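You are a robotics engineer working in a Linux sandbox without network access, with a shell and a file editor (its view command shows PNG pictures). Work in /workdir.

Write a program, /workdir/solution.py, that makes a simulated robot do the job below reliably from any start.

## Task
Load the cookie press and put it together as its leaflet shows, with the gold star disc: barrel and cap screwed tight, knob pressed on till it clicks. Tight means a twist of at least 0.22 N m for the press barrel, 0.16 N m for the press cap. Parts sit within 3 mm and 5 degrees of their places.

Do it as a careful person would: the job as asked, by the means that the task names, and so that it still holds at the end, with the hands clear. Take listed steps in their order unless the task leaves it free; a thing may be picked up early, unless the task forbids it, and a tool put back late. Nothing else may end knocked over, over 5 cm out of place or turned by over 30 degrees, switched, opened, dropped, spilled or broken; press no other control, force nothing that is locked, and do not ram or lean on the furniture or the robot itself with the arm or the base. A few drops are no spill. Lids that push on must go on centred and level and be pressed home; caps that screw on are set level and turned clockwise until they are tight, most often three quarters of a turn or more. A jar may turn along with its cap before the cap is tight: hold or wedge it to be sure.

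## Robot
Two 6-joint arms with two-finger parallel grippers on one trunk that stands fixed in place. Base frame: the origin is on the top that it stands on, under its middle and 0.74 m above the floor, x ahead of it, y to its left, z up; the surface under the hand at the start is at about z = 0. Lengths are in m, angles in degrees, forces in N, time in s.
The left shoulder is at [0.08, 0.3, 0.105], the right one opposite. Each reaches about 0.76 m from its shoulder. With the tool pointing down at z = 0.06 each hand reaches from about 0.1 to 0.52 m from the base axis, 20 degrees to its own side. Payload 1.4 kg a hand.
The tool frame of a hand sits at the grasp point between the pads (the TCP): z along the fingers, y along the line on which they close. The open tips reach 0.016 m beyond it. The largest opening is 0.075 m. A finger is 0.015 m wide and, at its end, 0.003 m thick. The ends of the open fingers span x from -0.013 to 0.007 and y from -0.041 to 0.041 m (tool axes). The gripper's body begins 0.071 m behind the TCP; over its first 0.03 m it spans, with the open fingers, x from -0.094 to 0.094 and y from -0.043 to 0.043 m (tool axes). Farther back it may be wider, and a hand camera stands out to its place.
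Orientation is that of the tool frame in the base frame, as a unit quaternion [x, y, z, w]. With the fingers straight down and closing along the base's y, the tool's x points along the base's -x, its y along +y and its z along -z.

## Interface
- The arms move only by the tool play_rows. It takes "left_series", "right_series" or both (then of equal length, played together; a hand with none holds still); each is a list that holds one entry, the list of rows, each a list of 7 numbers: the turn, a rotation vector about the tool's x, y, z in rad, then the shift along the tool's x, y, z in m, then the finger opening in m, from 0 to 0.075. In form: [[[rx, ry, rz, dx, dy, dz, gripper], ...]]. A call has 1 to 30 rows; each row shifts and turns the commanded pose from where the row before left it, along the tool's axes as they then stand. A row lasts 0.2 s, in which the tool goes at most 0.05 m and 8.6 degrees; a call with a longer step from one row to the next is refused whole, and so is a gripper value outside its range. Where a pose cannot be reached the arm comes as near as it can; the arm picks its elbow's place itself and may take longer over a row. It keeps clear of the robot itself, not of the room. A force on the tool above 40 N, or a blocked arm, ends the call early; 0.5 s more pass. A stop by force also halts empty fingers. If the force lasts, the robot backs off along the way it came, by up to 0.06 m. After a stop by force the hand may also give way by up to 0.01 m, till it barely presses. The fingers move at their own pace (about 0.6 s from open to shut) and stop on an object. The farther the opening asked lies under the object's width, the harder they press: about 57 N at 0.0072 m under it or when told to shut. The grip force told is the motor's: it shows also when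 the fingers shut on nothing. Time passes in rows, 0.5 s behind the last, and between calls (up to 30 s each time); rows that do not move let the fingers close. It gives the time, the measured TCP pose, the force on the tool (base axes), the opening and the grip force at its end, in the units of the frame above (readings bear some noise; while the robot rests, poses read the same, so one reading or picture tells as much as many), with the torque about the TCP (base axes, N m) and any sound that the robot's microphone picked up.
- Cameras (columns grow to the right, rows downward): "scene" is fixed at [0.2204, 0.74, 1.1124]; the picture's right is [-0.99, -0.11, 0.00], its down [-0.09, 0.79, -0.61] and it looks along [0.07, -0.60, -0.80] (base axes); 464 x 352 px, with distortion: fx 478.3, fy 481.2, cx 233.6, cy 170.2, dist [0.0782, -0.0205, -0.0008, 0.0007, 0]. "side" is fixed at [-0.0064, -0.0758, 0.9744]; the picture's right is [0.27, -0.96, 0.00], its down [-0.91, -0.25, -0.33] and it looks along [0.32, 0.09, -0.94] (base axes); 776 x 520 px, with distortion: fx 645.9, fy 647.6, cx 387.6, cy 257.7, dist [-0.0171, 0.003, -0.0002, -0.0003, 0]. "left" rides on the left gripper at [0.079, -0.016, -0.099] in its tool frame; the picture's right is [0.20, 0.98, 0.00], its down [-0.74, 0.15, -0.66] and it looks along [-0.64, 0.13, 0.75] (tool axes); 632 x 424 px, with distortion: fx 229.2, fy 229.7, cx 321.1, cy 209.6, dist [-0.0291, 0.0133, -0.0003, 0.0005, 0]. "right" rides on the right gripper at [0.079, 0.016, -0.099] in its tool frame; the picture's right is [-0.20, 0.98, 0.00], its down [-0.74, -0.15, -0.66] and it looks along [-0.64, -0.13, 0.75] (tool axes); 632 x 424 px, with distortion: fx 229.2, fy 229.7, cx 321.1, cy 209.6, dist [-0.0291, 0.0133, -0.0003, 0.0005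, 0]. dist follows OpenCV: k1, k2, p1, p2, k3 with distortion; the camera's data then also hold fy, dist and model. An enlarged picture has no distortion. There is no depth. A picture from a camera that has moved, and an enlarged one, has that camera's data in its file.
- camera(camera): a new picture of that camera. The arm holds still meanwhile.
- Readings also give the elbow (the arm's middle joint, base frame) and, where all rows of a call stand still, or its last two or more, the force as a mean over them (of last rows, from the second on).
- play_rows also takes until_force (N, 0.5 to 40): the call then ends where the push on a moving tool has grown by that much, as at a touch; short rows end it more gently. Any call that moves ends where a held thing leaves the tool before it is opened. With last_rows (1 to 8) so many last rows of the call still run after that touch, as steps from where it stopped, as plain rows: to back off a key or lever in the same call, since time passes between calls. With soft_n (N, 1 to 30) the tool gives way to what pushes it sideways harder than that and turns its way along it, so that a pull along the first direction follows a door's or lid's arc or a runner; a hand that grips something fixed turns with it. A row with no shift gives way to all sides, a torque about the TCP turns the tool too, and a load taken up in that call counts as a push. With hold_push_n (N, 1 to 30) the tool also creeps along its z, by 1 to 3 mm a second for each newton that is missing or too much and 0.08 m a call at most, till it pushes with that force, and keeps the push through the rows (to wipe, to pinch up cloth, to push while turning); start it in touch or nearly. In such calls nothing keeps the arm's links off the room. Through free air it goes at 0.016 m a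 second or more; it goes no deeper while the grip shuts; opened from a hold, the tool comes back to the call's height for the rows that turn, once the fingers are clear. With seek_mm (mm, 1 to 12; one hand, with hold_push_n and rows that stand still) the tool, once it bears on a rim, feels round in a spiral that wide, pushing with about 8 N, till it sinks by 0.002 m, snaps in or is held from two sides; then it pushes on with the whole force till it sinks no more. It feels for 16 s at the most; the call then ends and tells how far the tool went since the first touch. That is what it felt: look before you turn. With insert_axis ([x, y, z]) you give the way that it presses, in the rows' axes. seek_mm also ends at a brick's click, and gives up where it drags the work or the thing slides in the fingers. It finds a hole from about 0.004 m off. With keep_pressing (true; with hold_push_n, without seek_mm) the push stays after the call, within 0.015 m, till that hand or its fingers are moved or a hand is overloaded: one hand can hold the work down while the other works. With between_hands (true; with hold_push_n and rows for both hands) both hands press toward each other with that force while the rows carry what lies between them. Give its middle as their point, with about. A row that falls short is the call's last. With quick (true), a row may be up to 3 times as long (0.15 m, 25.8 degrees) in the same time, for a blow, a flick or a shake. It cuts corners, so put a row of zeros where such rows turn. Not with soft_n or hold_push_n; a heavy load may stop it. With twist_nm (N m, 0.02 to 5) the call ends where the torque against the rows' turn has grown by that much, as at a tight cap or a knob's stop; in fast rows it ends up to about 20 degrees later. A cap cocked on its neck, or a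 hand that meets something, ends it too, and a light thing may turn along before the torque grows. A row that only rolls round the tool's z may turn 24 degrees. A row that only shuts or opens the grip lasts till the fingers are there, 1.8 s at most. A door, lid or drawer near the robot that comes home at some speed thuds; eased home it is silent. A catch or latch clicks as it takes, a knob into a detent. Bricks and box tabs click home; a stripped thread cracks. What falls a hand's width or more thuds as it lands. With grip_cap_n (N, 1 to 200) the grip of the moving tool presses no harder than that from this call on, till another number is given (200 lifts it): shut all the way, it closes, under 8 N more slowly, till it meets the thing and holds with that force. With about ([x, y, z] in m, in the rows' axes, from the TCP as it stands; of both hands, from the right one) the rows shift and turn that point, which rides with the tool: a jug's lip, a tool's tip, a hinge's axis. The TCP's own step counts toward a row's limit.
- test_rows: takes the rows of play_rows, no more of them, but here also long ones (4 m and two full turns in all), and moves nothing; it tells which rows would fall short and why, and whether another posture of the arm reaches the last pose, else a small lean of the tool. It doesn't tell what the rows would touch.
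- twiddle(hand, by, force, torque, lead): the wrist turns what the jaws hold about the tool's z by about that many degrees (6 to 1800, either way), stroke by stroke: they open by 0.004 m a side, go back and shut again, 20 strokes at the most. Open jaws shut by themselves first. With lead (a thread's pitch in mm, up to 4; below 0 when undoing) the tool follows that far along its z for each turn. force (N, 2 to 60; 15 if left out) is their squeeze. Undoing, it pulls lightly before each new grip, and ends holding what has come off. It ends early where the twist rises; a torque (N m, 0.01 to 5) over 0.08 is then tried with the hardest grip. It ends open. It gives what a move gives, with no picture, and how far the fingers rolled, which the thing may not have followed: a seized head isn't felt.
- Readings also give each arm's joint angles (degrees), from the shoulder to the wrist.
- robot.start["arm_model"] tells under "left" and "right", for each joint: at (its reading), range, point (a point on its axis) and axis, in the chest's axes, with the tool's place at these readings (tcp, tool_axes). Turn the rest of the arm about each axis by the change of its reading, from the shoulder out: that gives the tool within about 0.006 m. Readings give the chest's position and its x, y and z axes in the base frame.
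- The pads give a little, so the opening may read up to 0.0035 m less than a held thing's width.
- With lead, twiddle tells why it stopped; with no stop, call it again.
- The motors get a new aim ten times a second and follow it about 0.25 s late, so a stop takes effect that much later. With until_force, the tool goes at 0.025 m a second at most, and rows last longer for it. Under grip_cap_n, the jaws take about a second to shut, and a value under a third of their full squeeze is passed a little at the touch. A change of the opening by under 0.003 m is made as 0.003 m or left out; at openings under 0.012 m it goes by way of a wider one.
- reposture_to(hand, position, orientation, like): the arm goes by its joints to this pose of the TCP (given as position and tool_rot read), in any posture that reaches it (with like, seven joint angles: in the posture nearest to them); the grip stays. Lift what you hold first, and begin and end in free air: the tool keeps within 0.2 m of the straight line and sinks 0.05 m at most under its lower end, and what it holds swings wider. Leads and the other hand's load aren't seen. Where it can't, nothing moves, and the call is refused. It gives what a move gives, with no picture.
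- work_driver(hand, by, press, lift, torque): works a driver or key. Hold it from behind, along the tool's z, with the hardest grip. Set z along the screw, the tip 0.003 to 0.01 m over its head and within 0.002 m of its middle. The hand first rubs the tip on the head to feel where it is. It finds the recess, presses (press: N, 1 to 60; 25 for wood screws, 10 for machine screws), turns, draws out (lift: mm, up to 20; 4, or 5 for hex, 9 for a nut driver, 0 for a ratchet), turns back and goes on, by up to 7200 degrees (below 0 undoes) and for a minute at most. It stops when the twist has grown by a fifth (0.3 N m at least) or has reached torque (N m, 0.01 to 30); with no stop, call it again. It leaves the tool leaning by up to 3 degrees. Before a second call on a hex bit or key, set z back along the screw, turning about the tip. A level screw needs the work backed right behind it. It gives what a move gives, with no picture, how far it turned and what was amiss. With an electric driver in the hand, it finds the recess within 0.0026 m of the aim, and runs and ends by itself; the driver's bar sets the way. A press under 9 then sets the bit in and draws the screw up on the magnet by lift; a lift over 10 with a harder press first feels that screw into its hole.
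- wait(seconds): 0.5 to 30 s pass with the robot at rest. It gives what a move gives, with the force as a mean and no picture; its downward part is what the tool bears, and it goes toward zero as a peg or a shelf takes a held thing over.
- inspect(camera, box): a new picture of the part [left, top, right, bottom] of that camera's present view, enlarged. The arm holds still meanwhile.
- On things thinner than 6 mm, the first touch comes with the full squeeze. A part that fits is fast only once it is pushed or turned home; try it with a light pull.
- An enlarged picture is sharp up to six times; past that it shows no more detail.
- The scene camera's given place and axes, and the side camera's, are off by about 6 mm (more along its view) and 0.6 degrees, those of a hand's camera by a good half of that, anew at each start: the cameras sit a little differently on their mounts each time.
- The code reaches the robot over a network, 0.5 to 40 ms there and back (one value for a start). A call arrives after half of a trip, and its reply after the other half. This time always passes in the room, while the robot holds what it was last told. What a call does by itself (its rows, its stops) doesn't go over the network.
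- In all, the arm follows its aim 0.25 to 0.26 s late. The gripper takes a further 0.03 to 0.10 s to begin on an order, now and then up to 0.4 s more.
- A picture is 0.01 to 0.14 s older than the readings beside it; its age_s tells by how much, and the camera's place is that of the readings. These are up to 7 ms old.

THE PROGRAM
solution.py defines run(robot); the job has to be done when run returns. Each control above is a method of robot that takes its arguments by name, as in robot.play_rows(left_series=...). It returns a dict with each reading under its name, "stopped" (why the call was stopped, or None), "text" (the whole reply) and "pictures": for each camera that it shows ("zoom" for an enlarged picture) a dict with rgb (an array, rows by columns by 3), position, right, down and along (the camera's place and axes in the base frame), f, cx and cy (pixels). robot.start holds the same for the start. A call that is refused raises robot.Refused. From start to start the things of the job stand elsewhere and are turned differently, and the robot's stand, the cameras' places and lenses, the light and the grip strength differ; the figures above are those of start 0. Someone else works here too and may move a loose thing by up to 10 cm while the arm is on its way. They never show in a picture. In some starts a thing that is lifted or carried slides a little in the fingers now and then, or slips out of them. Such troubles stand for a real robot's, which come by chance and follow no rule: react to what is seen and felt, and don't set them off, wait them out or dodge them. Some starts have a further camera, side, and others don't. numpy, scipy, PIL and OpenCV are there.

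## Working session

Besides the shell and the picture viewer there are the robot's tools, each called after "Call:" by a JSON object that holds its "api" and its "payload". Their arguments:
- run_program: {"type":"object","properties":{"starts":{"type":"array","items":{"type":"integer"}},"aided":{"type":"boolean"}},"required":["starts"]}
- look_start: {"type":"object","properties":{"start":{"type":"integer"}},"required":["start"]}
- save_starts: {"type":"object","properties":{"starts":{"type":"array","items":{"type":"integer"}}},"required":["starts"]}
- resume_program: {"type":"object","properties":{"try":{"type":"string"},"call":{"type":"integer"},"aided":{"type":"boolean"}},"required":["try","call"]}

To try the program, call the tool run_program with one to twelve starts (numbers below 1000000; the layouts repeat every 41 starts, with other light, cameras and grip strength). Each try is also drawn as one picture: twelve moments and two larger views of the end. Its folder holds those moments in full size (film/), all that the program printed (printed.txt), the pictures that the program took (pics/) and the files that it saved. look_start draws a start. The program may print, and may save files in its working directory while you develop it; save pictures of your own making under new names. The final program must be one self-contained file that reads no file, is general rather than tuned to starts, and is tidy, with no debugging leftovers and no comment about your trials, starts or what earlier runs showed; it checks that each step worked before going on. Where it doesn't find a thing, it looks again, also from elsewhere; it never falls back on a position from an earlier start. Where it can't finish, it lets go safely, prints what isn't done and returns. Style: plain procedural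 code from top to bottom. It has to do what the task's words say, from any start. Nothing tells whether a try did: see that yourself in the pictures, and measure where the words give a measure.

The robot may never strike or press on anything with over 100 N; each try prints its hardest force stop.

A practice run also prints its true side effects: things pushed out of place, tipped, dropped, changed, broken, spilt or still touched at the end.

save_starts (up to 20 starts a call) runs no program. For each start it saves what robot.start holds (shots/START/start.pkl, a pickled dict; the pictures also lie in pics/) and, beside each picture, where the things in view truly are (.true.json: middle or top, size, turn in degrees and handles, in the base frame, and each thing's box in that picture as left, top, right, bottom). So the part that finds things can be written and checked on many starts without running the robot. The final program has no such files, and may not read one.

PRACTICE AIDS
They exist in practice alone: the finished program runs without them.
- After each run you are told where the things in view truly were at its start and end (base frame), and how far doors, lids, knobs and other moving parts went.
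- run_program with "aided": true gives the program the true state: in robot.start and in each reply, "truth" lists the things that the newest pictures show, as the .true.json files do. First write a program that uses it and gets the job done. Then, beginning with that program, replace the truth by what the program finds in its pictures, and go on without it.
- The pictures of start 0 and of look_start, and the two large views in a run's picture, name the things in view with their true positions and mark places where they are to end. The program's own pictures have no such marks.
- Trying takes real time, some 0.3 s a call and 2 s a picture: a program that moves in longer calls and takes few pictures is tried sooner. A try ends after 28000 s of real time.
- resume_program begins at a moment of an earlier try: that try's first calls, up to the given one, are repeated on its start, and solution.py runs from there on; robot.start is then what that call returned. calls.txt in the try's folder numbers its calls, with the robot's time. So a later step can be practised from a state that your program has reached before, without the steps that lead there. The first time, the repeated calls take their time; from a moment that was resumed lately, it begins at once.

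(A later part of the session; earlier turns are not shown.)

```bash
cd /workdir && cat src/b_sight.py
```

```text
# ---------------------------------------------------------------- the parts

# Sections through the round parts: radius, height, and whether that corner shows as an edge.
DISC = [(0, 0, 0), (22.8, 0, 1), (22.8, 4, 1), (0, 4, 0)]
DOUGH = [(0, 0, 0), (17.6, 0, 1), (19.5, 2, 1), (19.5, 22, 1), (17.6, 24, 1), (0, 24, 0)]
SECTIONS = {
    "foot": [(36, 0, 0), (40, 0, 1), (40, 2.9, 0), (41, 2.9, 1), (41, 7, 1), (29.8, 21.5, 0),
             (29.45, 34, 1), (25.95, 34, 1), (24.6, 32.6, 1), (24.6, 20, 1), (18.9, 20, 1),
             (18.9, 15.8, 1)],
    "gold disc": DISC, "silver disc": DISC, "black disc": DISC,
    "barrel": [(20.7, 0, 1), (23.8, 0, 1), (23.8, 11.3, 1), (26.5, 11.5, 1), (26.5, 22, 1),
               (23.5, 22, 1), (23.5, 93, 0), (23.8, 93, 1), (23.8, 105, 1), (22, 105, 1),
               (20.7, 103.7, 1), (20.7, 93, 1), (23.4, 93, 0), (23.4, 11.3, 0), (20.7, 11.3, 1)],
    "brown dough": DOUGH, "cream dough": DOUGH, "pink dough": DOUGH,
    "plunger": [(0, 0, 0), (20, 0, 1), (20, 10.2, 1), (5.42, 10.2, 1), (5.42, 72, 1),
                (3.7, 72, 0), (3.7, 83, 1), (0, 83, 0)],
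    "cap": [(24, 0, 1), (27.8, 0, 0), (28.45, 0.6, 1), (28.45, 15.2, 1), (27.8, 16, 1),
            (7.6, 16, 1), (6.06, 14.5, 1), (6.06, 11.6, 1), (7.6, 10, 1), (24, 10, 0)],
    "collar": [(7.6, 0, 1), (12.3, 0, 1), (13, 0.7, 1), (13, 13.3, 1), (12.3, 14, 1),
               (7.6, 14, 1), (6.1, 12.5, 1), (6.1, 1.5, 1)],
    "knob": [(4.1, 0, 1), (10.92, 0, 1), (10.92, 10.6, 1), (18.87, 15.4, 1), (18.87, 24.8, 1),
             (14.5, 28, 0), (8, 29.4, 0), (0, 30, 0), (0, 12, 0), (4.1, 12, 0)],
    "mouth": [(20.7, 0, 1), (23.8, 0, 1), (23.8, 12, 1), (22, 12, 1), (20.7, 10.7, 1)],
    "rod": [(0, 0, 0), (5.42, 0, 0), (5.42, 20, 1), (3.7, 20, 0), (3.7, 31, 1), (0, 31, 0)],
}
RADIUS = {name: max(r for r, z, edge in corners) for name, corners in SECTIONS.items()}
LENGTH = {name: max(z for r, z, edge in corners) for name, corners in SECTIONS.items()}

# The edges of a finger that the hand's camera sees, in the tool frame with y from the pad.
FINGER = np.array([(7.2, 21.9, -49.4), (7.4, 6.4, -12.8), (6.9, 1.9, 14.3), (6.2, -0.6, 14.6),
                   (-5.5, -0.8, 13.3), (-45.7, 1.4, -31.0)])


def alone(name):
    """A shape lists parts on one axis, each with the height at which it begins."""
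    return ((name, 0.0),)


def extent(shape):
    """The lowest and the highest point of a shape on its axis, and its radius."""
    return (min(height for name, height in shape),
            max(height + LENGTH[name] for name, height in shape),
            max(RADIUS[name] for name, height in shape))


def lowest_point(name, poses):
    corners = np.array(SECTIONS[name])
    upward = axis_of(poses)[..., 2:]
    drop = corners[:, 1] * upward - corners[:, 0] * np.sqrt(np.maximum(1 - upward ** 2, 0))
    return origin(poses)[..., 2] + drop.min(axis=-1)


@lru_cache(maxsize=50)
def solid_of(shape):
    """The inside of a shape, as a map over height and radius in quarters of a mm."""
    solid = np.zeros((1000, 200), np.uint8)
    for name, height in shape:
        corners = np.array(SECTIONS[name])[:, :2] + [0, height + 2]
        cv2.fillPoly(solid, [np.int32(corners * 64)], 1, shift=4)
    return cv2.erode(solid, np.ones((3, 3), np.uint8)) > 0


@lru_cache(maxsize=3000)
def contour(shape, out, up, step, pieces=None):
    """Points on a shape's rims and sides as seen from (out, 0, up): place, direction, visible."""
    samples = []
    for name, height in pieces or shape:
        corners = np.array(SECTIONS[name], float) + [0, height, 0]
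        for (r, z, edge), (dr, dz, _) in zip(corners, np.roll(corners, -1, axis=0) - corners):
            count = max(8, int(2 * np.pi * r / step)) if edge else 0
            for turn in (np.arange(count) + 0.5) * 360 / max(count, 1):
                samples.append((r, z, turn, 0, 1, 0, 1))
            if dz > 0.5 and r > 0:
                graze = (dz * r + dr * (up - z)) / (dz * max(out, 1e-3))
                turn = np.degrees(np.arccos(np.clip(graze, -1, 1)))
                count = max(1, int(np.hypot(dr, dz) / step))
                samples += [(r + share * dr, z + share * dz, sign * turn, dr, 0, dz, abs(graze) < 1)
                            for share in (np.arange(count) + 0.5) / count for sign in (1, -1)]
    r, z, turn, dr, around, dz, visible = np.array(samples).T
    c, s = cos(turn), sin(turn)
    points = np.c_[r * c, r * s, z]
    directions = unit(np.c_[dr * c - around * s, dr * s + around * c, dz])
    steps = np.r_[np.arange(0.7, 10, 0.7), np.arange(10, 110, 1.5)]
    rays = points[:, None] + unit([out, 0, up] - points)[:, None] * steps[:, None]
    row = np.clip(4 * rays[..., 2] + 8.5, 0, 999).astype(int)
    column = np.clip(4 * norm(rays[..., :2], axis=-1) + 0.5, 0, 199).astype(int)
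    return points, directions, (visible > 0) & ~solid_of(shape)[row, column].any(axis=1)


def facing(poses, eye):
    """The same poses, rolled about their axes so that x points to the eye's side."""
    seen = origin(inv(poses) @ eye)
    return poses @ spin(Z, atan(seen[..., 1], seen[..., 0])), norm(seen[..., :2], axis=-1), seen[..., 2]


# ---------------------------------------------------------------- pictures

WHOLE_VIEW = (0, 0, 632, 424)
FOCAL, CENTRE = 229.0, np.array([321.0, 210.0])
DIRECTIONS = 12


def eye_pose(hand):
    return tool_pose(hand) @ arms[hand]["mount"]


def project(picture, points):
    seen = apply(inv(picture["eye"]), points)
    return picture["centre"] + picture["focal"] * seen[..., :2] / np.maximum(seen[..., 2:], 1)


def pixel_values(image, pixels, outside):
    column, row = np.moveaxis(np.rint(pixels).astype(int), -1, 0)
    inside = (column >= 0) & (row >= 0) & (column < image.shape[1]) & (row < image.shape[0])
    return np.where(inside, image[row * inside, column * inside], outside)


def cover(picture, points):
    """Mark what lies behind the hull of these points as hidden."""
    hull = cv2.convexHull(np.int32(np.clip(project(picture, points), -9999, 9999)))
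    cv2.fillConvexPoly(picture["open"], hull, 0)
    cv2.polylines(picture["open"], [hull], True, 0, int(picture["focal"] / 100) + 2)


def take_picture(hand, box=WHOLE_VIEW):
    shot = job["robot"].inspect(camera=hand, box=[int(side) for side in box])["pictures"]["zoom"]
    rgb = np.float32(shot["rgb"])
    picture = {"hand": hand, "rgb": rgb, "tone": np.sqrt(rgb + 8), "eye": eye_pose(hand),
               "focal": shot["f"], "centre": np.array([shot["cx"], shot["cy"]]),
               "open": np.ones(rgb.shape[:2], np.uint8)}
    tool, half = tool_pose(hand), arms[hand]["gap"] / 2
    for side in (1, -1):
        for piece in ([*FINGER[1:5], (7.4, 0, -13), (-30, 6, -13), (-30, 0, -13)],
                      [*FINGER[:2], (7.4, 0, -13), (7, 0, -58), (-30, 6, -13), (-30, 0, -13),
                       (-94, 0, -58), (-94, 20, -58)]):
            cover(picture, apply(tool, (np.array(piece) + half * Y) * [1, side, 1]))
    cover(picture, apply(tool, np.array([(x, y, z) for x in (2, -94) for y in (-44, 44)
                                         for z in (-66, -90)])))
    return picture


def close_up(hand, point, radius):
    """An enlarged picture of a ball about this point, or None where that is out of view."""
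    seen = apply(inv(eye_pose(hand)), point[None])[0]
    middle = CENTRE + FOCAL * seen[:2] / max(seen[2], 1)
    if np.any(middle < 0) or np.any(middle > WHOLE_VIEW[2:]):
        return None
    half = max(FOCAL * radius * norm(seen) / seen[2] ** 2, 32)
    return take_picture(hand, np.clip(np.r_[middle - half, middle + half], 0, WHOLE_VIEW[2:] * 2))


def edge_distances(picture):
    """For each direction, a map of the distance to the nearest edge that runs that way."""
    if "distances" not in picture:
        tone = cv2.GaussianBlur(picture["tone"], (0, 0), 0.8 + picture["focal"] / 2000)
        slope = cv2.Sobel(tone, -1, 1, 0) + 1j * cv2.Sobel(tone, -1, 0, 1)
        slope = 100 * np.sqrt((slope ** 2).sum(axis=2))
        faint = max(40, 2.5 * np.median(abs(slope)))
        edges = cv2.Canny(np.int16(slope.real), np.int16(slope.imag), faint, 1.6 * faint,
                          L2gradient=True) > 0
        way = (np.angle(slope) / np.pi + 0.5) * DIRECTIONS
        maps = []
        for k in range(DIRECTIONS):
            along = abs((way - k + DIRECTIONS / 2) % DIRECTIONS - DIRECTIONS / 2) < 1.3
            maps.append(cv2.distanceTransform(np.uint8(~(edges & along)), cv2.DIST_L2, 3))
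        picture["distances"] = np.where(picture["open"] > 0, np.minimum(maps, 999), np.nan)
    return picture["distances"]


def edge_support(picture, points, directions, width):
    """How well the picture bears out an edge at each point: 0 to 1, NaN where it is hidden."""
    maps = edge_distances(picture)
    pixels = project(picture, points)
    step = project(picture, points + 0.5 * directions) - pixels
    way = np.rint(np.arctan2(step[..., 1], step[..., 0]) / np.pi * DIRECTIONS).astype(int)
    column, row = np.moveaxis(np.rint(pixels).astype(int), -1, 0)
    inside = (column >= 0) & (row >= 0) & (column < maps.shape[2]) & (row < maps.shape[1])
    distance = np.where(inside, maps[way % DIRECTIONS, row * inside, column * inside], np.nan)
    return 1 / (1 + (distance / width) ** 2)


def rate_poses(picture, shape, poses, width, step, pieces=None):
    """The share of a shape's contour that shows in the picture, for many poses at once."""
    low, high, radius = extent(shape)
    middle = (low + high) / 2
    poses, out, up = facing(poses, picture["eye"])
    away = 1.3 ** round(np.log(np.median(np.hypot(out, up - middle))) / np.log(1.3))
    rises, which = np.unique(4 * np.rint(atan(up - middle, out) / 4), return_inverse=True)
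    ratings = np.zeros(len(poses))
    for k, rise in enumerate(rises):
        points, directions, visible = contour(shape, away * cos(rise), middle + away * sin(rise), step, pieces)
        group = poses[which == k]
        support = edge_support(picture, apply(group, points[visible]),
                               directions[visible] @ np.swapaxes(group[:, :3, :3], 1, 2), width)
        ratings[which == k] = np.nan_to_num(support, nan=0.35).sum(axis=1) / max(visible.sum(), 1)
    return ratings


def scatter(poses, pivot, count, distance, angle):
    """Random poses about these, turned about the point at the pivot's height on their axes."""
    poses = np.repeat(poses.reshape(-1, 4, 4), count, axis=0)
    noise = job["random"].normal(size=(2, len(poses), 3))
    noise[:, ::count] = 0
    return (shift(noise[0] * distance) @ poses @ shift(pivot * Z) @ spin(noise[1] * angle)
            @ shift(-pivot * Z))


def edge_equations(picture, points, directions, pivot, width):
    """Normal equations for the shift and turn that bring these edges onto the picture's."""
    pixels = project(picture, points)
    along = unit(project(picture, points + 0.1 * directions) - pixels)
    across = np.c_[-along[:, 1], along[:, 0]]
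    blur = round(max(0.9, width / 4), 1)
    if blur not in picture:
        picture[blur] = cv2.GaussianBlur(picture["tone"], (0, 0), blur)
    pace = max(0.5, blur / 2)
    reach = int((2.5 * width + 1) / pace) + 2
    offsets = pace * np.arange(-reach, reach + 1)
    tones = 0
    for aside in (-1.5 * blur, 0, 1.5 * blur):
        grid = np.float32((pixels + aside * along)[:, None] + offsets[:, None] * across[:, None])
        tones += cv2.remap(picture[blur], grid, None, cv2.INTER_LINEAR, None, cv2.BORDER_REPLICATE)
    contrast = norm(tones[:, 2:] - tones[:, :-2], axis=2) * blur / pace / 2.4
    before, here, after = contrast[:, :-2], contrast[:, 1:-1], contrast[:, 2:]
    offsets = offsets[2:-2] + pace / 2 * (before - after) / np.minimum(before - 2 * here + after, -1e-6)
    weights = ((here > before) & (here >= after)) * here ** 2 / (here ** 2 + 0.25)
    weights = weights * np.exp(-0.5 * (offsets / width) ** 2)
    best = np.arange(len(points)), weights.argmax(axis=1)
    in_view = pixel_values(picture["open"], pixels, 0)
    weight, offset = weights[best] * in_view, offsets[best] * (weights[best] > 0)
    pull = np.stack([((project(picture, points + 0.1 * way) - pixels) * across).sum(axis=1) * 10
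                     for way in (X, Y, Z)], axis=1)
    slopes = np.c_[pull, np.radians(np.cross(points - pivot, pull))]
    trust = weight / max(width, 2.0) ** 2
    return (slopes.T * trust) @ slopes, slopes.T @ (trust * offset), weight.sum(), in_view.sum()


def polish(picture, shape, pose, expected, spread, widths=(3, 2, 1.2, 1.2)):
    """Fit a shape to the picture's edges; spread tells how far it may lie from what is expected."""
    low, high, radius = extent(shape)
    middle = (low + high) / 2
    prior = np.diag(1 / np.repeat(spread, 3) ** 2)
    for width in widths:
        pose, out, up = facing(pose, picture["eye"])
        points, directions, visible = contour(shape, float(out), float(up), min(1.5, radius / 14))
        for _ in range(3):
            pivot = origin(pose, middle)
            matrix, vector, weight, in_view = edge_equations(
                picture, apply(pose, points[visible]), directions[visible] @ pose[:3, :3].T, pivot, width)
            astray = np.r_[pivot - origin(expected, middle), turn_of(swing(axis_of(expected), axis_of(pose)))]
            roll = np.r_[0, 0, 0, axis_of(pose)]
            step = np.linalg.solve(matrix + prior + 1e3 * np.outer(roll, roll), vector - prior @ astray)
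            pose = shift(pivot + step[:3]) @ spin(step[3:]) @ shift(-pivot) @ pose
    return pose, weight / max(in_view, 0.6 * visible.sum())


def fit_shape(picture, shape, guesses, spread):
    """The pose near these guesses that best explains the picture, and its rating from 0 to 1."""
    low, high, radius = extent(shape)
    middle = (low + high) / 2
    guesses = guesses.reshape(-1, 4, 4)
    scale = picture["focal"] / max(apply(inv(picture["eye"]), origin(guesses, middle))[0, 2], 30)
    size = np.hypot(radius, high - middle)
    distance, angle = spread
    poses = scatter(guesses, middle, 1500 // len(guesses), distance, angle)
    for _ in range(7):
        slack = max(distance, np.radians(angle) * size / 2)
        ratings = rate_poses(picture, shape, poses, max(1.2, slack * scale / 4), round(size / 7))
        poses = poses[np.argsort(-ratings)[:20]]
        best = poses[[0, 4, 12]]
        distance, angle = 0.6 * distance, 0.65 * angle
        poses = scatter(poses, middle, 30, distance, angle)
    if len(guesses) == 1:
        fits = [polish(picture, shape, pose, guesses[0], spread) for pose in (*best, guesses[0])]
    else:
        fits = [polish(picture, shape, pose, pose, spread) for pose in best]
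    return max(fits, key=lambda fit: fit[1])


def calibrate_mount(hand):
    """Find how the camera sits on the hand from the outlines of the fingers."""
    views = []
    for opening in (75, 30, 0):
        set_fingers(hand, opening)
        picture = take_picture(hand, (160, 130, 480, 344))
        picture["open"][:], picture["eye"] = 1, MOUNT[hand]
        points, directions = [], []
        for side in (1, -1):
            corners = (FINGER + arms[hand]["gap"] / 2 * Y) * [1, side, 1]
            for k, count in enumerate((16, 12, 2, 4 * (opening > 60), 16 * (opening > 15))):
                run = corners[k + 1] - corners[k]
                points += [corners[k] + (share + 0.5) / count * run for share in range(count)]
                directions += [unit(run)] * count
        views.append((picture, np.array(points), np.array(directions)))
    offsets = np.zeros((1, 3))
    for spread in (5, 2.5, 1.2, 0.6):
        offsets = np.repeat(offsets, 3000 // len(offsets), axis=0)
        offsets = offsets + spread * job["random"].normal(size=offsets.shape)
        support = sum(np.nansum(edge_support(picture, points - offsets[:, None], directions, 1 + spread),
                                axis=1) for picture, points, directions in views)
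        offsets = offsets[np.argsort(-support)[:20]]
    prior = np.diag(1 / np.repeat([3.5, 0.3], 3) ** 2)
    pivot, astray = origin(MOUNT[hand]), np.r_[offsets[0], 0, 0, 0]
    for width in np.repeat([4, 2, 1.2], 4):
        arms[hand]["mount"] = shift(pivot + astray[:3]) @ spin(astray[3:]) @ shift(-pivot) @ MOUNT[hand]
        matrix, vector = prior.copy(), -prior @ astray
        for picture, points, directions in views:
            picture["eye"] = arms[hand]["mount"]
            equations = edge_equations(picture, points, directions, pivot, width)
            matrix, vector = matrix + equations[0], vector - equations[1]
        astray += np.linalg.solve(matrix, vector)
```

```bash
cd /workdir && cat src/a_arm.py src/d_plan.py
```

```text
"""Load the cookie press and put it together.

Lengths are in mm and angles in degrees; a pose is a 4x4 matrix. A part's pose has its origin in
the middle of the face that ends up lowest, and its z along the part's axis.
"""
from functools import lru_cache
from itertools import product

import cv2
import numpy as np
from numpy.linalg import inv, norm
from scipy.optimize import least_squares
from scipy.sparse.csgraph import dijkstra
from scipy.spatial.distance import cdist
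from scipy.spatial.transform import Rotation

X, Y, Z = np.eye(3)
HANDS = ("right", "left")
SIDE = {"right": -1, "left": 1}

job = {}      # the robot, its last reply, the leaflet, and what has been seen and fitted so far
arms = {}     # for each hand: joints, finger gap, arm error, camera mount and what it holds
places = {}   # the last known pose of each loose part


class Trouble(Exception):
    """A step did not work out."""


def attempt(step, *arguments):
    """Run a step; whether it went without trouble."""
    try:
        step(*arguments)
    except (Trouble, job["robot"].Refused) as trouble:
        print("trouble:", trouble)
        return False
    return True


# ---------------------------------------------------------------- geometry

def unit(v):
    return v / (norm(v, axis=-1, keepdims=True) + 1e-12)


def sin(degrees):
    return np.sin(np.radians(degrees))


def cos(degrees):
    return np.cos(np.radians(degrees))


def atan(y, x):
    return np.degrees(np.arctan2(y, x))


def angle_between(a, b):
    return atan(norm(np.cross(a, b), axis=-1), np.sum(a * b, axis=-1))


def shift(offset):
    offset = np.asarray(offset, float)
    pose = np.tile(np.eye(4), offset.shape[:-1] + (1, 1))
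    pose[..., :3, 3] = offset
    return pose


def spin(axis, degrees=1.0):
    """The turn about an axis; without an angle, the axis is a rotation vector."""
    vector = np.asarray(axis, float) * np.radians(degrees)[..., None]
    pose = shift(0 * vector)
    turns = Rotation.from_rotvec(vector.reshape(-1, 3)).as_matrix()
    pose[..., :3, :3] = turns.reshape(vector.shape + (3,))
    return pose


def turn_of(pose):
    return Rotation.from_matrix(pose[..., :3, :3]).as_rotvec(degrees=True)


def swing(a, b):
    """The shortest turn that takes direction a to direction b."""
    return spin(unit(np.cross(a, b) + 1e-9 * X), angle_between(a, b))


def apply(pose, points):
    return points @ np.swapaxes(pose[..., :3, :3], -1, -2) + pose[..., None, :3, 3]


def origin(pose, height=0.0):
    return pose[..., :3, 3] + height * pose[..., :3, 2]


def axis_of(pose):
    return pose[..., :3, 2]


# ---------------------------------------------------------------- the arms

UPPER_ARM, FOREARM, FOREARM_BEND, WRIST_LINK = 264.0, 252.3, 13.76, 74.0
TOOL = np.array([44.0, 0.0, 166.3])
LOWEST = np.array([-148.0, -88.0, 2.0, -88.0, -88.0, -118.0])
HIGHEST = np.array([148.0, 118.0, 175.0, 88.0, 88.0, 118.0])
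STIFFNESS = np.radians([80.0, 80.0, 80.0, 10.0, 10.0, 10.0])  # N m for each degree
# An arm's error: six joint offsets, the lean of its base about x and y, and a shift.
USUAL_ERROR = np.array([0.0, 0.45, 0.4, 0.0, 0.0, 0.0, 0.0, -1.0, 0.0, 0.0, 3.0])
ERROR_SPREAD = np.array([0.5, 0.4, 0.5, 3.0, 1.5, 1.5, 0.2, 0.3, 3.0, 3.0, 3.0])
MOUNT = {"left": shift([79.0, -16.0, -99.0]) @ spin([-34.37, -27.95, 74.70]),
         "right": shift([79.0, 16.0, -99.0]) @ spin([-29.50, -36.26, 96.80])}


def base_of(hand):
    return np.array([60.0, 300.0 * SIDE[hand], 105.0])


def links(hand, joints):
    """The poses of upper arm, forearm, wrist link and tool, as the joints read."""
    q = np.moveaxis(np.asarray(joints, float), -1, 0)
    upper = shift(base_of(hand)) @ spin(Z, q[0]) @ shift(20 * X) @ spin(Y, q[1])
    fore = upper @ shift(UPPER_ARM * Z) @ spin(Y, q[2] - FOREARM_BEND)
    wrist = fore @ shift(FOREARM * Z) @ spin(Y, q[3] + FOREARM_BEND)
    tool = wrist @ shift(WRIST_LINK * Z) @ spin(X, q[4]) @ spin(Z, q[5]) @ shift(TOOL)
    return upper, fore, wrist, tool


def solve_joints(hand, tool):
    """The joints at which the tool reads this pose; NaN out of reach."""
    centre = origin(tool @ shift(-TOOL)) - base_of(hand)
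    yaw = atan(centre[..., 1], centre[..., 0])
    along = axis_of(spin(Z, -yaw) @ tool)
    pitch = atan(along[..., 0], along[..., 2]) % 360
    side = -atan(along[..., 1], np.hypot(along[..., 0], along[..., 2]))
    rest = spin(X, -side) @ spin(Y, -pitch) @ spin(Z, -yaw) @ tool
    out = norm(centre[..., :2], axis=-1) - 20 - WRIST_LINK * sin(pitch)
    up = centre[..., 2] - WRIST_LINK * cos(pitch)
    fold = (out ** 2 + up ** 2 - UPPER_ARM ** 2 - FOREARM ** 2) / (2 * UPPER_ARM * FOREARM)
    bend = np.degrees(np.arccos(np.where(abs(fold) < 1, fold, np.nan)))
    shoulder = atan(out, up) - atan(FOREARM * sin(bend), UPPER_ARM + FOREARM * fold)
    elbow = bend + FOREARM_BEND
    roll = atan(rest[..., 1, 0], rest[..., 0, 0])
    return np.stack([yaw, shoulder, elbow, pitch - shoulder - elbow, side, roll], axis=-1)


def joint_room(joints):
    """How far the nearest joint is from its limit."""
    return np.nan_to_num(np.minimum(joints - LOWEST, HIGHEST - joints), nan=-99).min(axis=-1)


def joint_error(joints, error):
    """The joints' offsets, and the sag of the wrist under the gripper's weight."""
    sag = np.zeros(np.shape(joints))
    sag[..., 3] = 0.95 * sin(joints[..., 1:4].sum(axis=-1))
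    sag[..., 4] = -0.84 * sin(joints[..., 4])
    return error[:6] + sag


def base_error(hand, error):
    """The arm is zeroed in its rest pose, so there only the error's shift remains."""
    rest = shift([400.0, 300.0 * SIDE[hand], 120.0]) @ spin(Y, 180)
    joints = solve_joints(hand, rest)
    lean = spin([error[6], error[7], 0.0])
    reached = lean @ links(hand, joints + joint_error(joints, error))[3]
    return shift(origin(rest) - origin(reached) + error[8:]) @ lean


def true_links(hand, joints, error=None):
    error = arms[hand]["error"] if error is None else error
    base = base_error(hand, error)
    return [base @ link for link in links(hand, joints + joint_error(joints, error))]


def tool_pose(hand):
    """Where the tool truly is."""
    return true_links(hand, arms[hand]["joints"])[3]


def joints_for(hand, tool):
    """The joint readings at which the tool truly has this pose."""
    error = arms[hand]["error"]
    joints = solve_joints(hand, inv(base_error(hand, error)) @ tool)
    return joints - joint_error(joints - error[:6], error)


def take_readings(reply):
    job["reply"] = reply
    for hand in HANDS:
        tool = shift(1000 * np.array(reply[hand + "_position"]))
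        tool[:3, :3] = Rotation.from_quat(reply[hand + "_tool_rot"]).as_matrix()
        angles = posture(hand, np.delete(reply[hand + "_joint angles"], 2) - np.array([0, 0, 0, 0, 90, 0]))
        arms[hand]["joints"] = (angles + solve_joints(hand, tool)) / 2
        arms[hand]["gap"] = 1000 * reply[hand + "_finger_gap"]
    return reply


def play(hand, postures, **options):
    """One row to each posture. After a stop, or short of a row, the robot goes on from where it is."""
    poses = links(hand, [arms[hand]["command"], *postures])[3]
    moves = inv(poses[:-1]) @ poses[1:]
    rows = np.c_[np.radians(turn_of(moves)), origin(moves) / 1000, [arms[hand]["opening"] / 1000] * len(moves)]
    reply = take_readings(job["robot"].play_rows(**{hand + "_series": [rows.round(9).tolist()]}, **options))
    stopped = reply["stopped"] or "out of reach" in reply["text"] and "out of reach"
    arms[hand]["command"] = postures[-1]
    for side in HANDS:
        if stopped and (side == hand or side + " hand" in stopped):
            arms[side]["command"] = arms[side]["joints"]
    return stopped


def drive(hand, path, step):
    """Lead the command through these postures, evenly in joint space; what stopped it, if anything."""
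    postures = []
    for start, end in zip([arms[hand]["command"], *path], path):
        count = 1
        while True:
            line = np.linspace(start, end, count + 1)
            poses = links(hand, line)[3]
            moves = inv(poses[:-1]) @ poses[1:]
            excess = max(norm(origin(moves), axis=1).max() / step, norm(turn_of(moves), axis=1).max() / 8)
            if excess <= 1:
                break
            count = max(count + 1, int(count * excess))
        postures += list(line[1:])
    for first in range(0, len(postures), 30):
        some = postures[first:first + 30]
        stopped = play(hand, some)
        if stopped and "left the tool" in stopped:  # squashed dough sets this off too; a look will tell
            return drive(hand, postures[first + norm(some - arms[hand]["joints"], axis=1).argmin():], step)
        if stopped:
            return stopped
    return None


def set_fingers(hand, opening, force=200):
    arms[hand]["opening"] = float(np.clip(opening, 0, 75))
    play(hand, [arms[hand]["command"]], grip_cap_n=force)
    play(hand, [arms[hand]["command"]] * 2)


def levers(hand, joints, point):
    """Each joint's torque for a unit force (N) and a unit torque (N m) at a point of the tool."""
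    tool = true_links(hand, joints)[3]
    nudges = true_links(hand, joints + 0.01 * np.eye(6))[3] @ inv(tool)
    return np.c_[(apply(nudges, point[None])[:, 0] - point) / 1000, np.radians(turn_of(nudges))] / np.radians(0.01)


def pushing(hand, joints, point, force):
    """The command that makes the soft joints push with this force while they stand at these angles."""
    return joints + levers(hand, joints, point)[:, :3] @ force / STIFFNESS


def load_at(hand, point):
    """The force and torque that the tool exerts, from how far the joints trail their command."""
    joints = arms[hand]["joints"]
    likely = np.array([4.0, 4.0, 20.0, 0.15, 0.15, 1.0])
    slopes = levers(hand, joints, point) * likely / STIFFNESS[:, None]
    trail = arms[hand]["command"] - joints
    return likely * np.linalg.solve(slopes.T @ slopes + 0.1 * np.eye(6), slopes.T @ trail)


def strain(hand):
    """By how many degrees the joints trail their command; friction alone makes up to one."""
    return abs(arms[hand]["command"] - arms[hand]["joints"]).max()


def zero_strain(hand):
    """In free air, what the joints trail by beyond friction is load or drift of the command."""
    trail = arms[hand]["command"] - arms[hand]["joints"]
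    arms[hand]["command"] = arms[hand]["joints"] + np.clip(trail, -0.4, 0.4)


def relax(hand):
    """Take any push off the joints, so that the hand doesn't spring on when it lets go."""
    for limit in (0.7, 0.9, 1.3, 1.8):
        if strain(hand) < limit:
            break
        drive(hand, [arms[hand]["joints"]], 8)


# ---------------------------------------------------------------- keeping clear

# Balls that enclose a link, with some room to spare: x, y, z and radius in the link's frame.
UPPER_BALLS = np.array([(0, 0, z, 45) for z in (0, 70, 140, 205, 264)])
FORE_BALLS = np.array([(-45, 0, 50, 50), (-35, 0, 120, 42), (-18, 0, 190, 42), (0, 0, 252, 50)])
WRIST_BALLS = np.array([(0, 0, 74, 48), (-45, 0, 74, 42), (-80, 0, 74, 42)])
PALM_BALLS = np.array([(-44, 0, -135, 42), (-44, 0, -100, 42), (20, 0, -112, 22), (48, 0, -112, 22)]
                      + [(x, y, -74, 24) for x in (-80, -44, -8) for y in (-30, 0, 30)])
FINGER_BALLS = np.array([(5, 1.5, 13.5, 2.5), (-5, 1.5, 13.5, 2.5), (4, 2.5, 4, 4), (-12, 2.5, 2, 4),
                         (2, 4, -10, 6.5), (-14, 4, -12, 6.5), (-27, 4, -12, 6.5), (-2, 10, -28, 11),
                         (-22, 10, -30, 11), (-41, 10, -30, 11), (-5, 14, -48, 15), (-33, 14, -50, 15),
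                         (-60, 14, -48, 15), (-84, 14, -58, 15)])
STAND_BALLS = np.array([(60, 300, z, 62) for z in (60, 110)]
                       + [(-10, 0, z, 52) for z in (30, 75)] + [(-50, 0, z, 55) for z in range(120, 500, 80)])
BASE_PLATE = np.array([(24, 200, -50), (94, 400, 53)])  # two corners of the space over the left one
BOARD = np.array([125.0, 85.0, 10.0])
WALL = 690.0
LEAFLET_WIDTH, LEAFLET_LENGTH, LEAFLET_LEAN = 420.0, 300.0, 28.0


def arm_balls(hand, joints, gap):
    """Centres and radii of the balls about an arm, from the shoulder out to what it holds."""
    upper, fore, wrist, tool = true_links(hand, joints)
    fingers = FINGER_BALLS + [0, gap / 2, 0, 0]
    on_tool = [PALM_BALLS, [(*origin(MOUNT[hand]), 36)], fingers, fingers * [1, -1, 1, 1]]
    if arms[hand]["held"]:
        name, grasp = arms[hand]["held"]
        heights = np.linspace(8, LENGTH[name] - 8, int(LENGTH[name] / 25) + 1)
        on_tool.append([(*origin(grasp, height), RADIUS[name] + 2) for height in heights])
    groups = ((upper, UPPER_BALLS), (fore, FORE_BALLS), (wrist, WRIST_BALLS), (tool, np.vstack(on_tool)))
    return (np.concatenate([apply(link, balls[:, :3]) for link, balls in groups], axis=-2),
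            np.concatenate([balls[:, 3] for link, balls in groups]))


@lru_cache(maxsize=None)
def distances_around(name):
    """The distance from a part, holes left out, as a map over height and radius in mm."""
    inside = np.zeros((330, 140), np.uint8)
    cv2.fillPoly(inside, [np.int32(16 * (np.array(SECTIONS[name])[:, :2] + [0, 110]))], 1, shift=4)
    inside = np.maximum.accumulate(inside[:, ::-1], axis=1)[:, ::-1]
    return cv2.distanceTransform(np.uint8(inside == 0), cv2.DIST_L2, 5)


def box_distance(pose, low, high, points):
    local = apply(inv(pose), points)
    outside = np.maximum(low - local, local - high)
    return norm(np.maximum(outside, 0), axis=-1) + np.minimum(outside.max(axis=-1), 0)


def ball_distance(centres, radii, points):
    return (cdist(points.reshape(-1, 3), centres) - radii).min(axis=1).reshape(points.shape[:-1])


def room_at(points):
    """The distance from these points to the things on the table."""
    room = WALL - points[..., 0]
    for name, pose in places.items():
        local = apply(inv(pose), points)
        row = np.clip(local[..., 2] + 110.5, 0, 329).astype(int)
        column = np.clip(np.hypot(local[..., 0], local[..., 1]) + 0.5, 0, 139).astype(int)
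        room = np.minimum(room, distances_around(name)[row, column])
    for pose in job["boards"]:
        room = np.minimum(room, box_distance(pose, -BOARD - 3, BOARD + [3, 3, 0], points))
    if job["leaflet"] is not None:
        half = LEAFLET_WIDTH / 2 + 6
        room = np.minimum(room, box_distance(job["leaflet"], (0, -half, -300), (300, half, LEAFLET_LENGTH + 6), points))
    return room


def room_around(hand, joints, gap):
    """The distance from each ball of this arm to anything else, for one posture or many."""
    centres, radii = arm_balls(hand, joints, gap)
    room = np.minimum(centres[..., 2], room_at(centres))
    upper, fore = len(UPPER_BALLS), len(UPPER_BALLS) + len(FORE_BALLS)
    other = other_hand(hand)
    outer, other_arm = centres[..., upper:, :], arm_balls(other, arms[other]["post"], arms[other]["gap"])
    mirrored = outer * [1, 0, 1] + abs(outer) * Y
    body = np.minimum(ball_distance(STAND_BALLS[:, :3], STAND_BALLS[:, 3], mirrored),
                      box_distance(np.eye(4), *BASE_PLATE, mirrored) - 9)
    body += np.maximum(radii[upper:] - 22, 0)  # the body's own outline has room to spare for these
    room[..., upper:] = np.minimum.reduce([room[..., upper:], body, ball_distance(*other_arm, outer)])
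    own = norm(centres[..., fore:, None, :] - centres[..., None, :upper - 1, :], axis=-1) - radii[:upper - 1]
    room[..., fore:] = np.minimum(room[..., fore:], own.min(axis=-1))
    return room - radii


def clearance(hand, joints, gap):
    return room_around(hand, joints, gap).min(axis=-1)


# ---------------------------------------------------------------- moving

# Postures of the right arm; the left arm's are their mirror images.
PARKED = (-30, -5, 92, 83, 0, 0)
VIEWS = [(41, -17, 106, 79, -11, 42), (52, 11, 69, 81, -10, 69), (45, 6, 92, 56, -35, 100),
         (61, -9, 112, 83, 44, -79), (35, -20, 116, 79, 45, -96), (7, -7, 110, 83, 40, -99)]
BLOCKED = 2.5  # a joint that trails its command by more than this has met something
JOINT_WEIGHTS = np.array([1.0, 1.0, 0.8, 0.5, 0.5, 0.3])


def other_hand(hand):
    return HANDS[1 - HANDS.index(hand)]


def posture(hand, joints):
    return np.array(joints, float) * (1 if hand == "right" else np.array([-1, 1, 1, 1, -1, -1]))


def joint_distance(one, other):
    return norm((one - other) * JOINT_WEIGHTS, axis=-1)


def find_path(hand, goal):
    """Postures that lead to the goal clear of everything, or None."""
    start, gap = arms[hand]["joints"], arms[hand]["gap"]
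    start_room, goal_room = clearance(hand, np.array([start, goal]), gap) - 1.5
    random = job["random"]
    nodes = start + random.uniform(-0.1, 1.1, (400, 1)).clip(0, 1) * (goal - start)
    nodes += random.normal(size=(400, 6)) * random.uniform(0.2, 1.5, (400, 1)) * [15, 15, 18, 22, 22, 25]
    nodes = nodes[joint_room(nodes) > 3]
    nodes = np.vstack([start, goal, nodes[clearance(hand, nodes, gap) > 18][:90]])
    lengths = joint_distance(nodes[:, None], nodes) + 5
    checked = set()
    for _ in range(300):
        before = dijkstra(lengths, indices=1, return_predecessors=True)[1]
        if before[0] < 0:
            break
        route = [0]
        while route[-1] != 1:
            route.append(before[route[-1]])
        for one, other in set(zip(route, route[1:])) - checked:
            line = np.linspace(nodes[one], nodes[other], int(lengths[one, other] / 1.2))
            needed = np.minimum(start_room + joint_distance(line, start), goal_room + joint_distance(line, goal))
            if np.any(clearance(hand, line, gap) < np.minimum(needed, 14)):
                lengths[one, other] = lengths[other, one] = 0
                break
            checked.add((one, other))
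        else:
            return list(nodes[route[1:]])
    return None


def miss(hand, goal):
    """By how many mm and degrees the tool reads off this posture."""
    move = inv(links(hand, arms[hand]["joints"])[3]) @ links(hand, goal)[3]
    return norm(origin(move)), norm(turn_of(move))


def settle(hand, goal, tolerance):
    """The joints stick short of their command, so lead it a little beyond what is missing."""
    for _ in range(6):
        distance, angle = miss(hand, goal)
        if distance < tolerance and angle < max(tolerance, 1) or strain(hand) > BLOCKED:
            break
        drive(hand, [arms[hand]["command"] + 0.7 * (goal - arms[hand]["joints"])], 10)


def travel(hand, goal):
    """Go to a posture by a free way, with the other arm at its post."""
    other = other_hand(hand)
    if job["busy"] == other:
        travel(other, arms[other]["post"])
    job["busy"] = hand
    for _ in range(4):
        path = find_path(hand, goal)
        if path:
            stopped = drive(hand, path, 20 if arms[hand]["held"] else 30)
            if stopped and stopped != "out of reach":
                raise Trouble(f"the {hand} arm was stopped on its way: {stopped}")
            if strain(hand) < BLOCKED:
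                zero_strain(hand)
            settle(hand, goal, 3)
            if miss(hand, goal)[0] < 8:
                return
            relax(hand)
    raise Trouble(f"the {hand} arm finds no way")


def straight_path(hand, goal):
    """Postures that take the tool in a straight line to this true pose."""
    start = tool_pose(hand)
    move = inv(start) @ goal
    shares = np.linspace(0, 1, int(max(norm(origin(move)) / 10, norm(turn_of(move)) / 6)) + 2)[1:]
    path = joints_for(hand, start @ shift(shares[:, None] * origin(move)) @ spin(turn_of(move), shares))
    if joint_room(path).min() < -1:
        raise Trouble(f"the {hand} arm can't reach that far")
    return path


def slide(hand, goal, tolerance=1.5, step=12):
    """Move the tool straight to a true pose."""
    path = straight_path(hand, goal)
    stopped = drive(hand, path, step)
    if not stopped:
        settle(hand, path[-1], tolerance)
    if (stopped or strain(hand) > BLOCKED) and miss(hand, path[-1])[0] > tolerance + 2:
        relax(hand)
        raise Trouble(f"the {hand} hand did not get there: {stopped or 'it met something'}")


def survey():
    """Look over the table with both hands' cameras."""
    for hand in HANDS:
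        slide(hand, shift([-25, 0, 20]) @ tool_pose(hand) @ spin(Y, -10), 5)
        drive(hand, [posture(hand, PARKED)], 30)
    overviews = []
    for hand in HANDS:
        calibrate_mount(hand)
        for view in VIEWS:
            travel(hand, posture(hand, view))
            survey_view(hand, overviews)
    find_board(overviews, ("cap", "collar"))
    find_board(overviews, ("gold disc", "silver disc", "black disc"))


def begin(robot):
    job.update(robot=robot, random=np.random.default_rng(1), leaflet=None, boards=[], sightings=[], busy=None,
               stack={"foot": 0.0}, failures=0, free=HANDS)
    places.clear()
    for hand in HANDS:
        arms[hand] = {"error": USUAL_ERROR, "mount": MOUNT[hand], "opening": 75.0, "held": None,
                      "wood": [], "post": posture(hand, PARKED)}
    take_readings(robot.start)
    for hand in HANDS:
        arms[hand]["command"] = arms[hand]["joints"]
```

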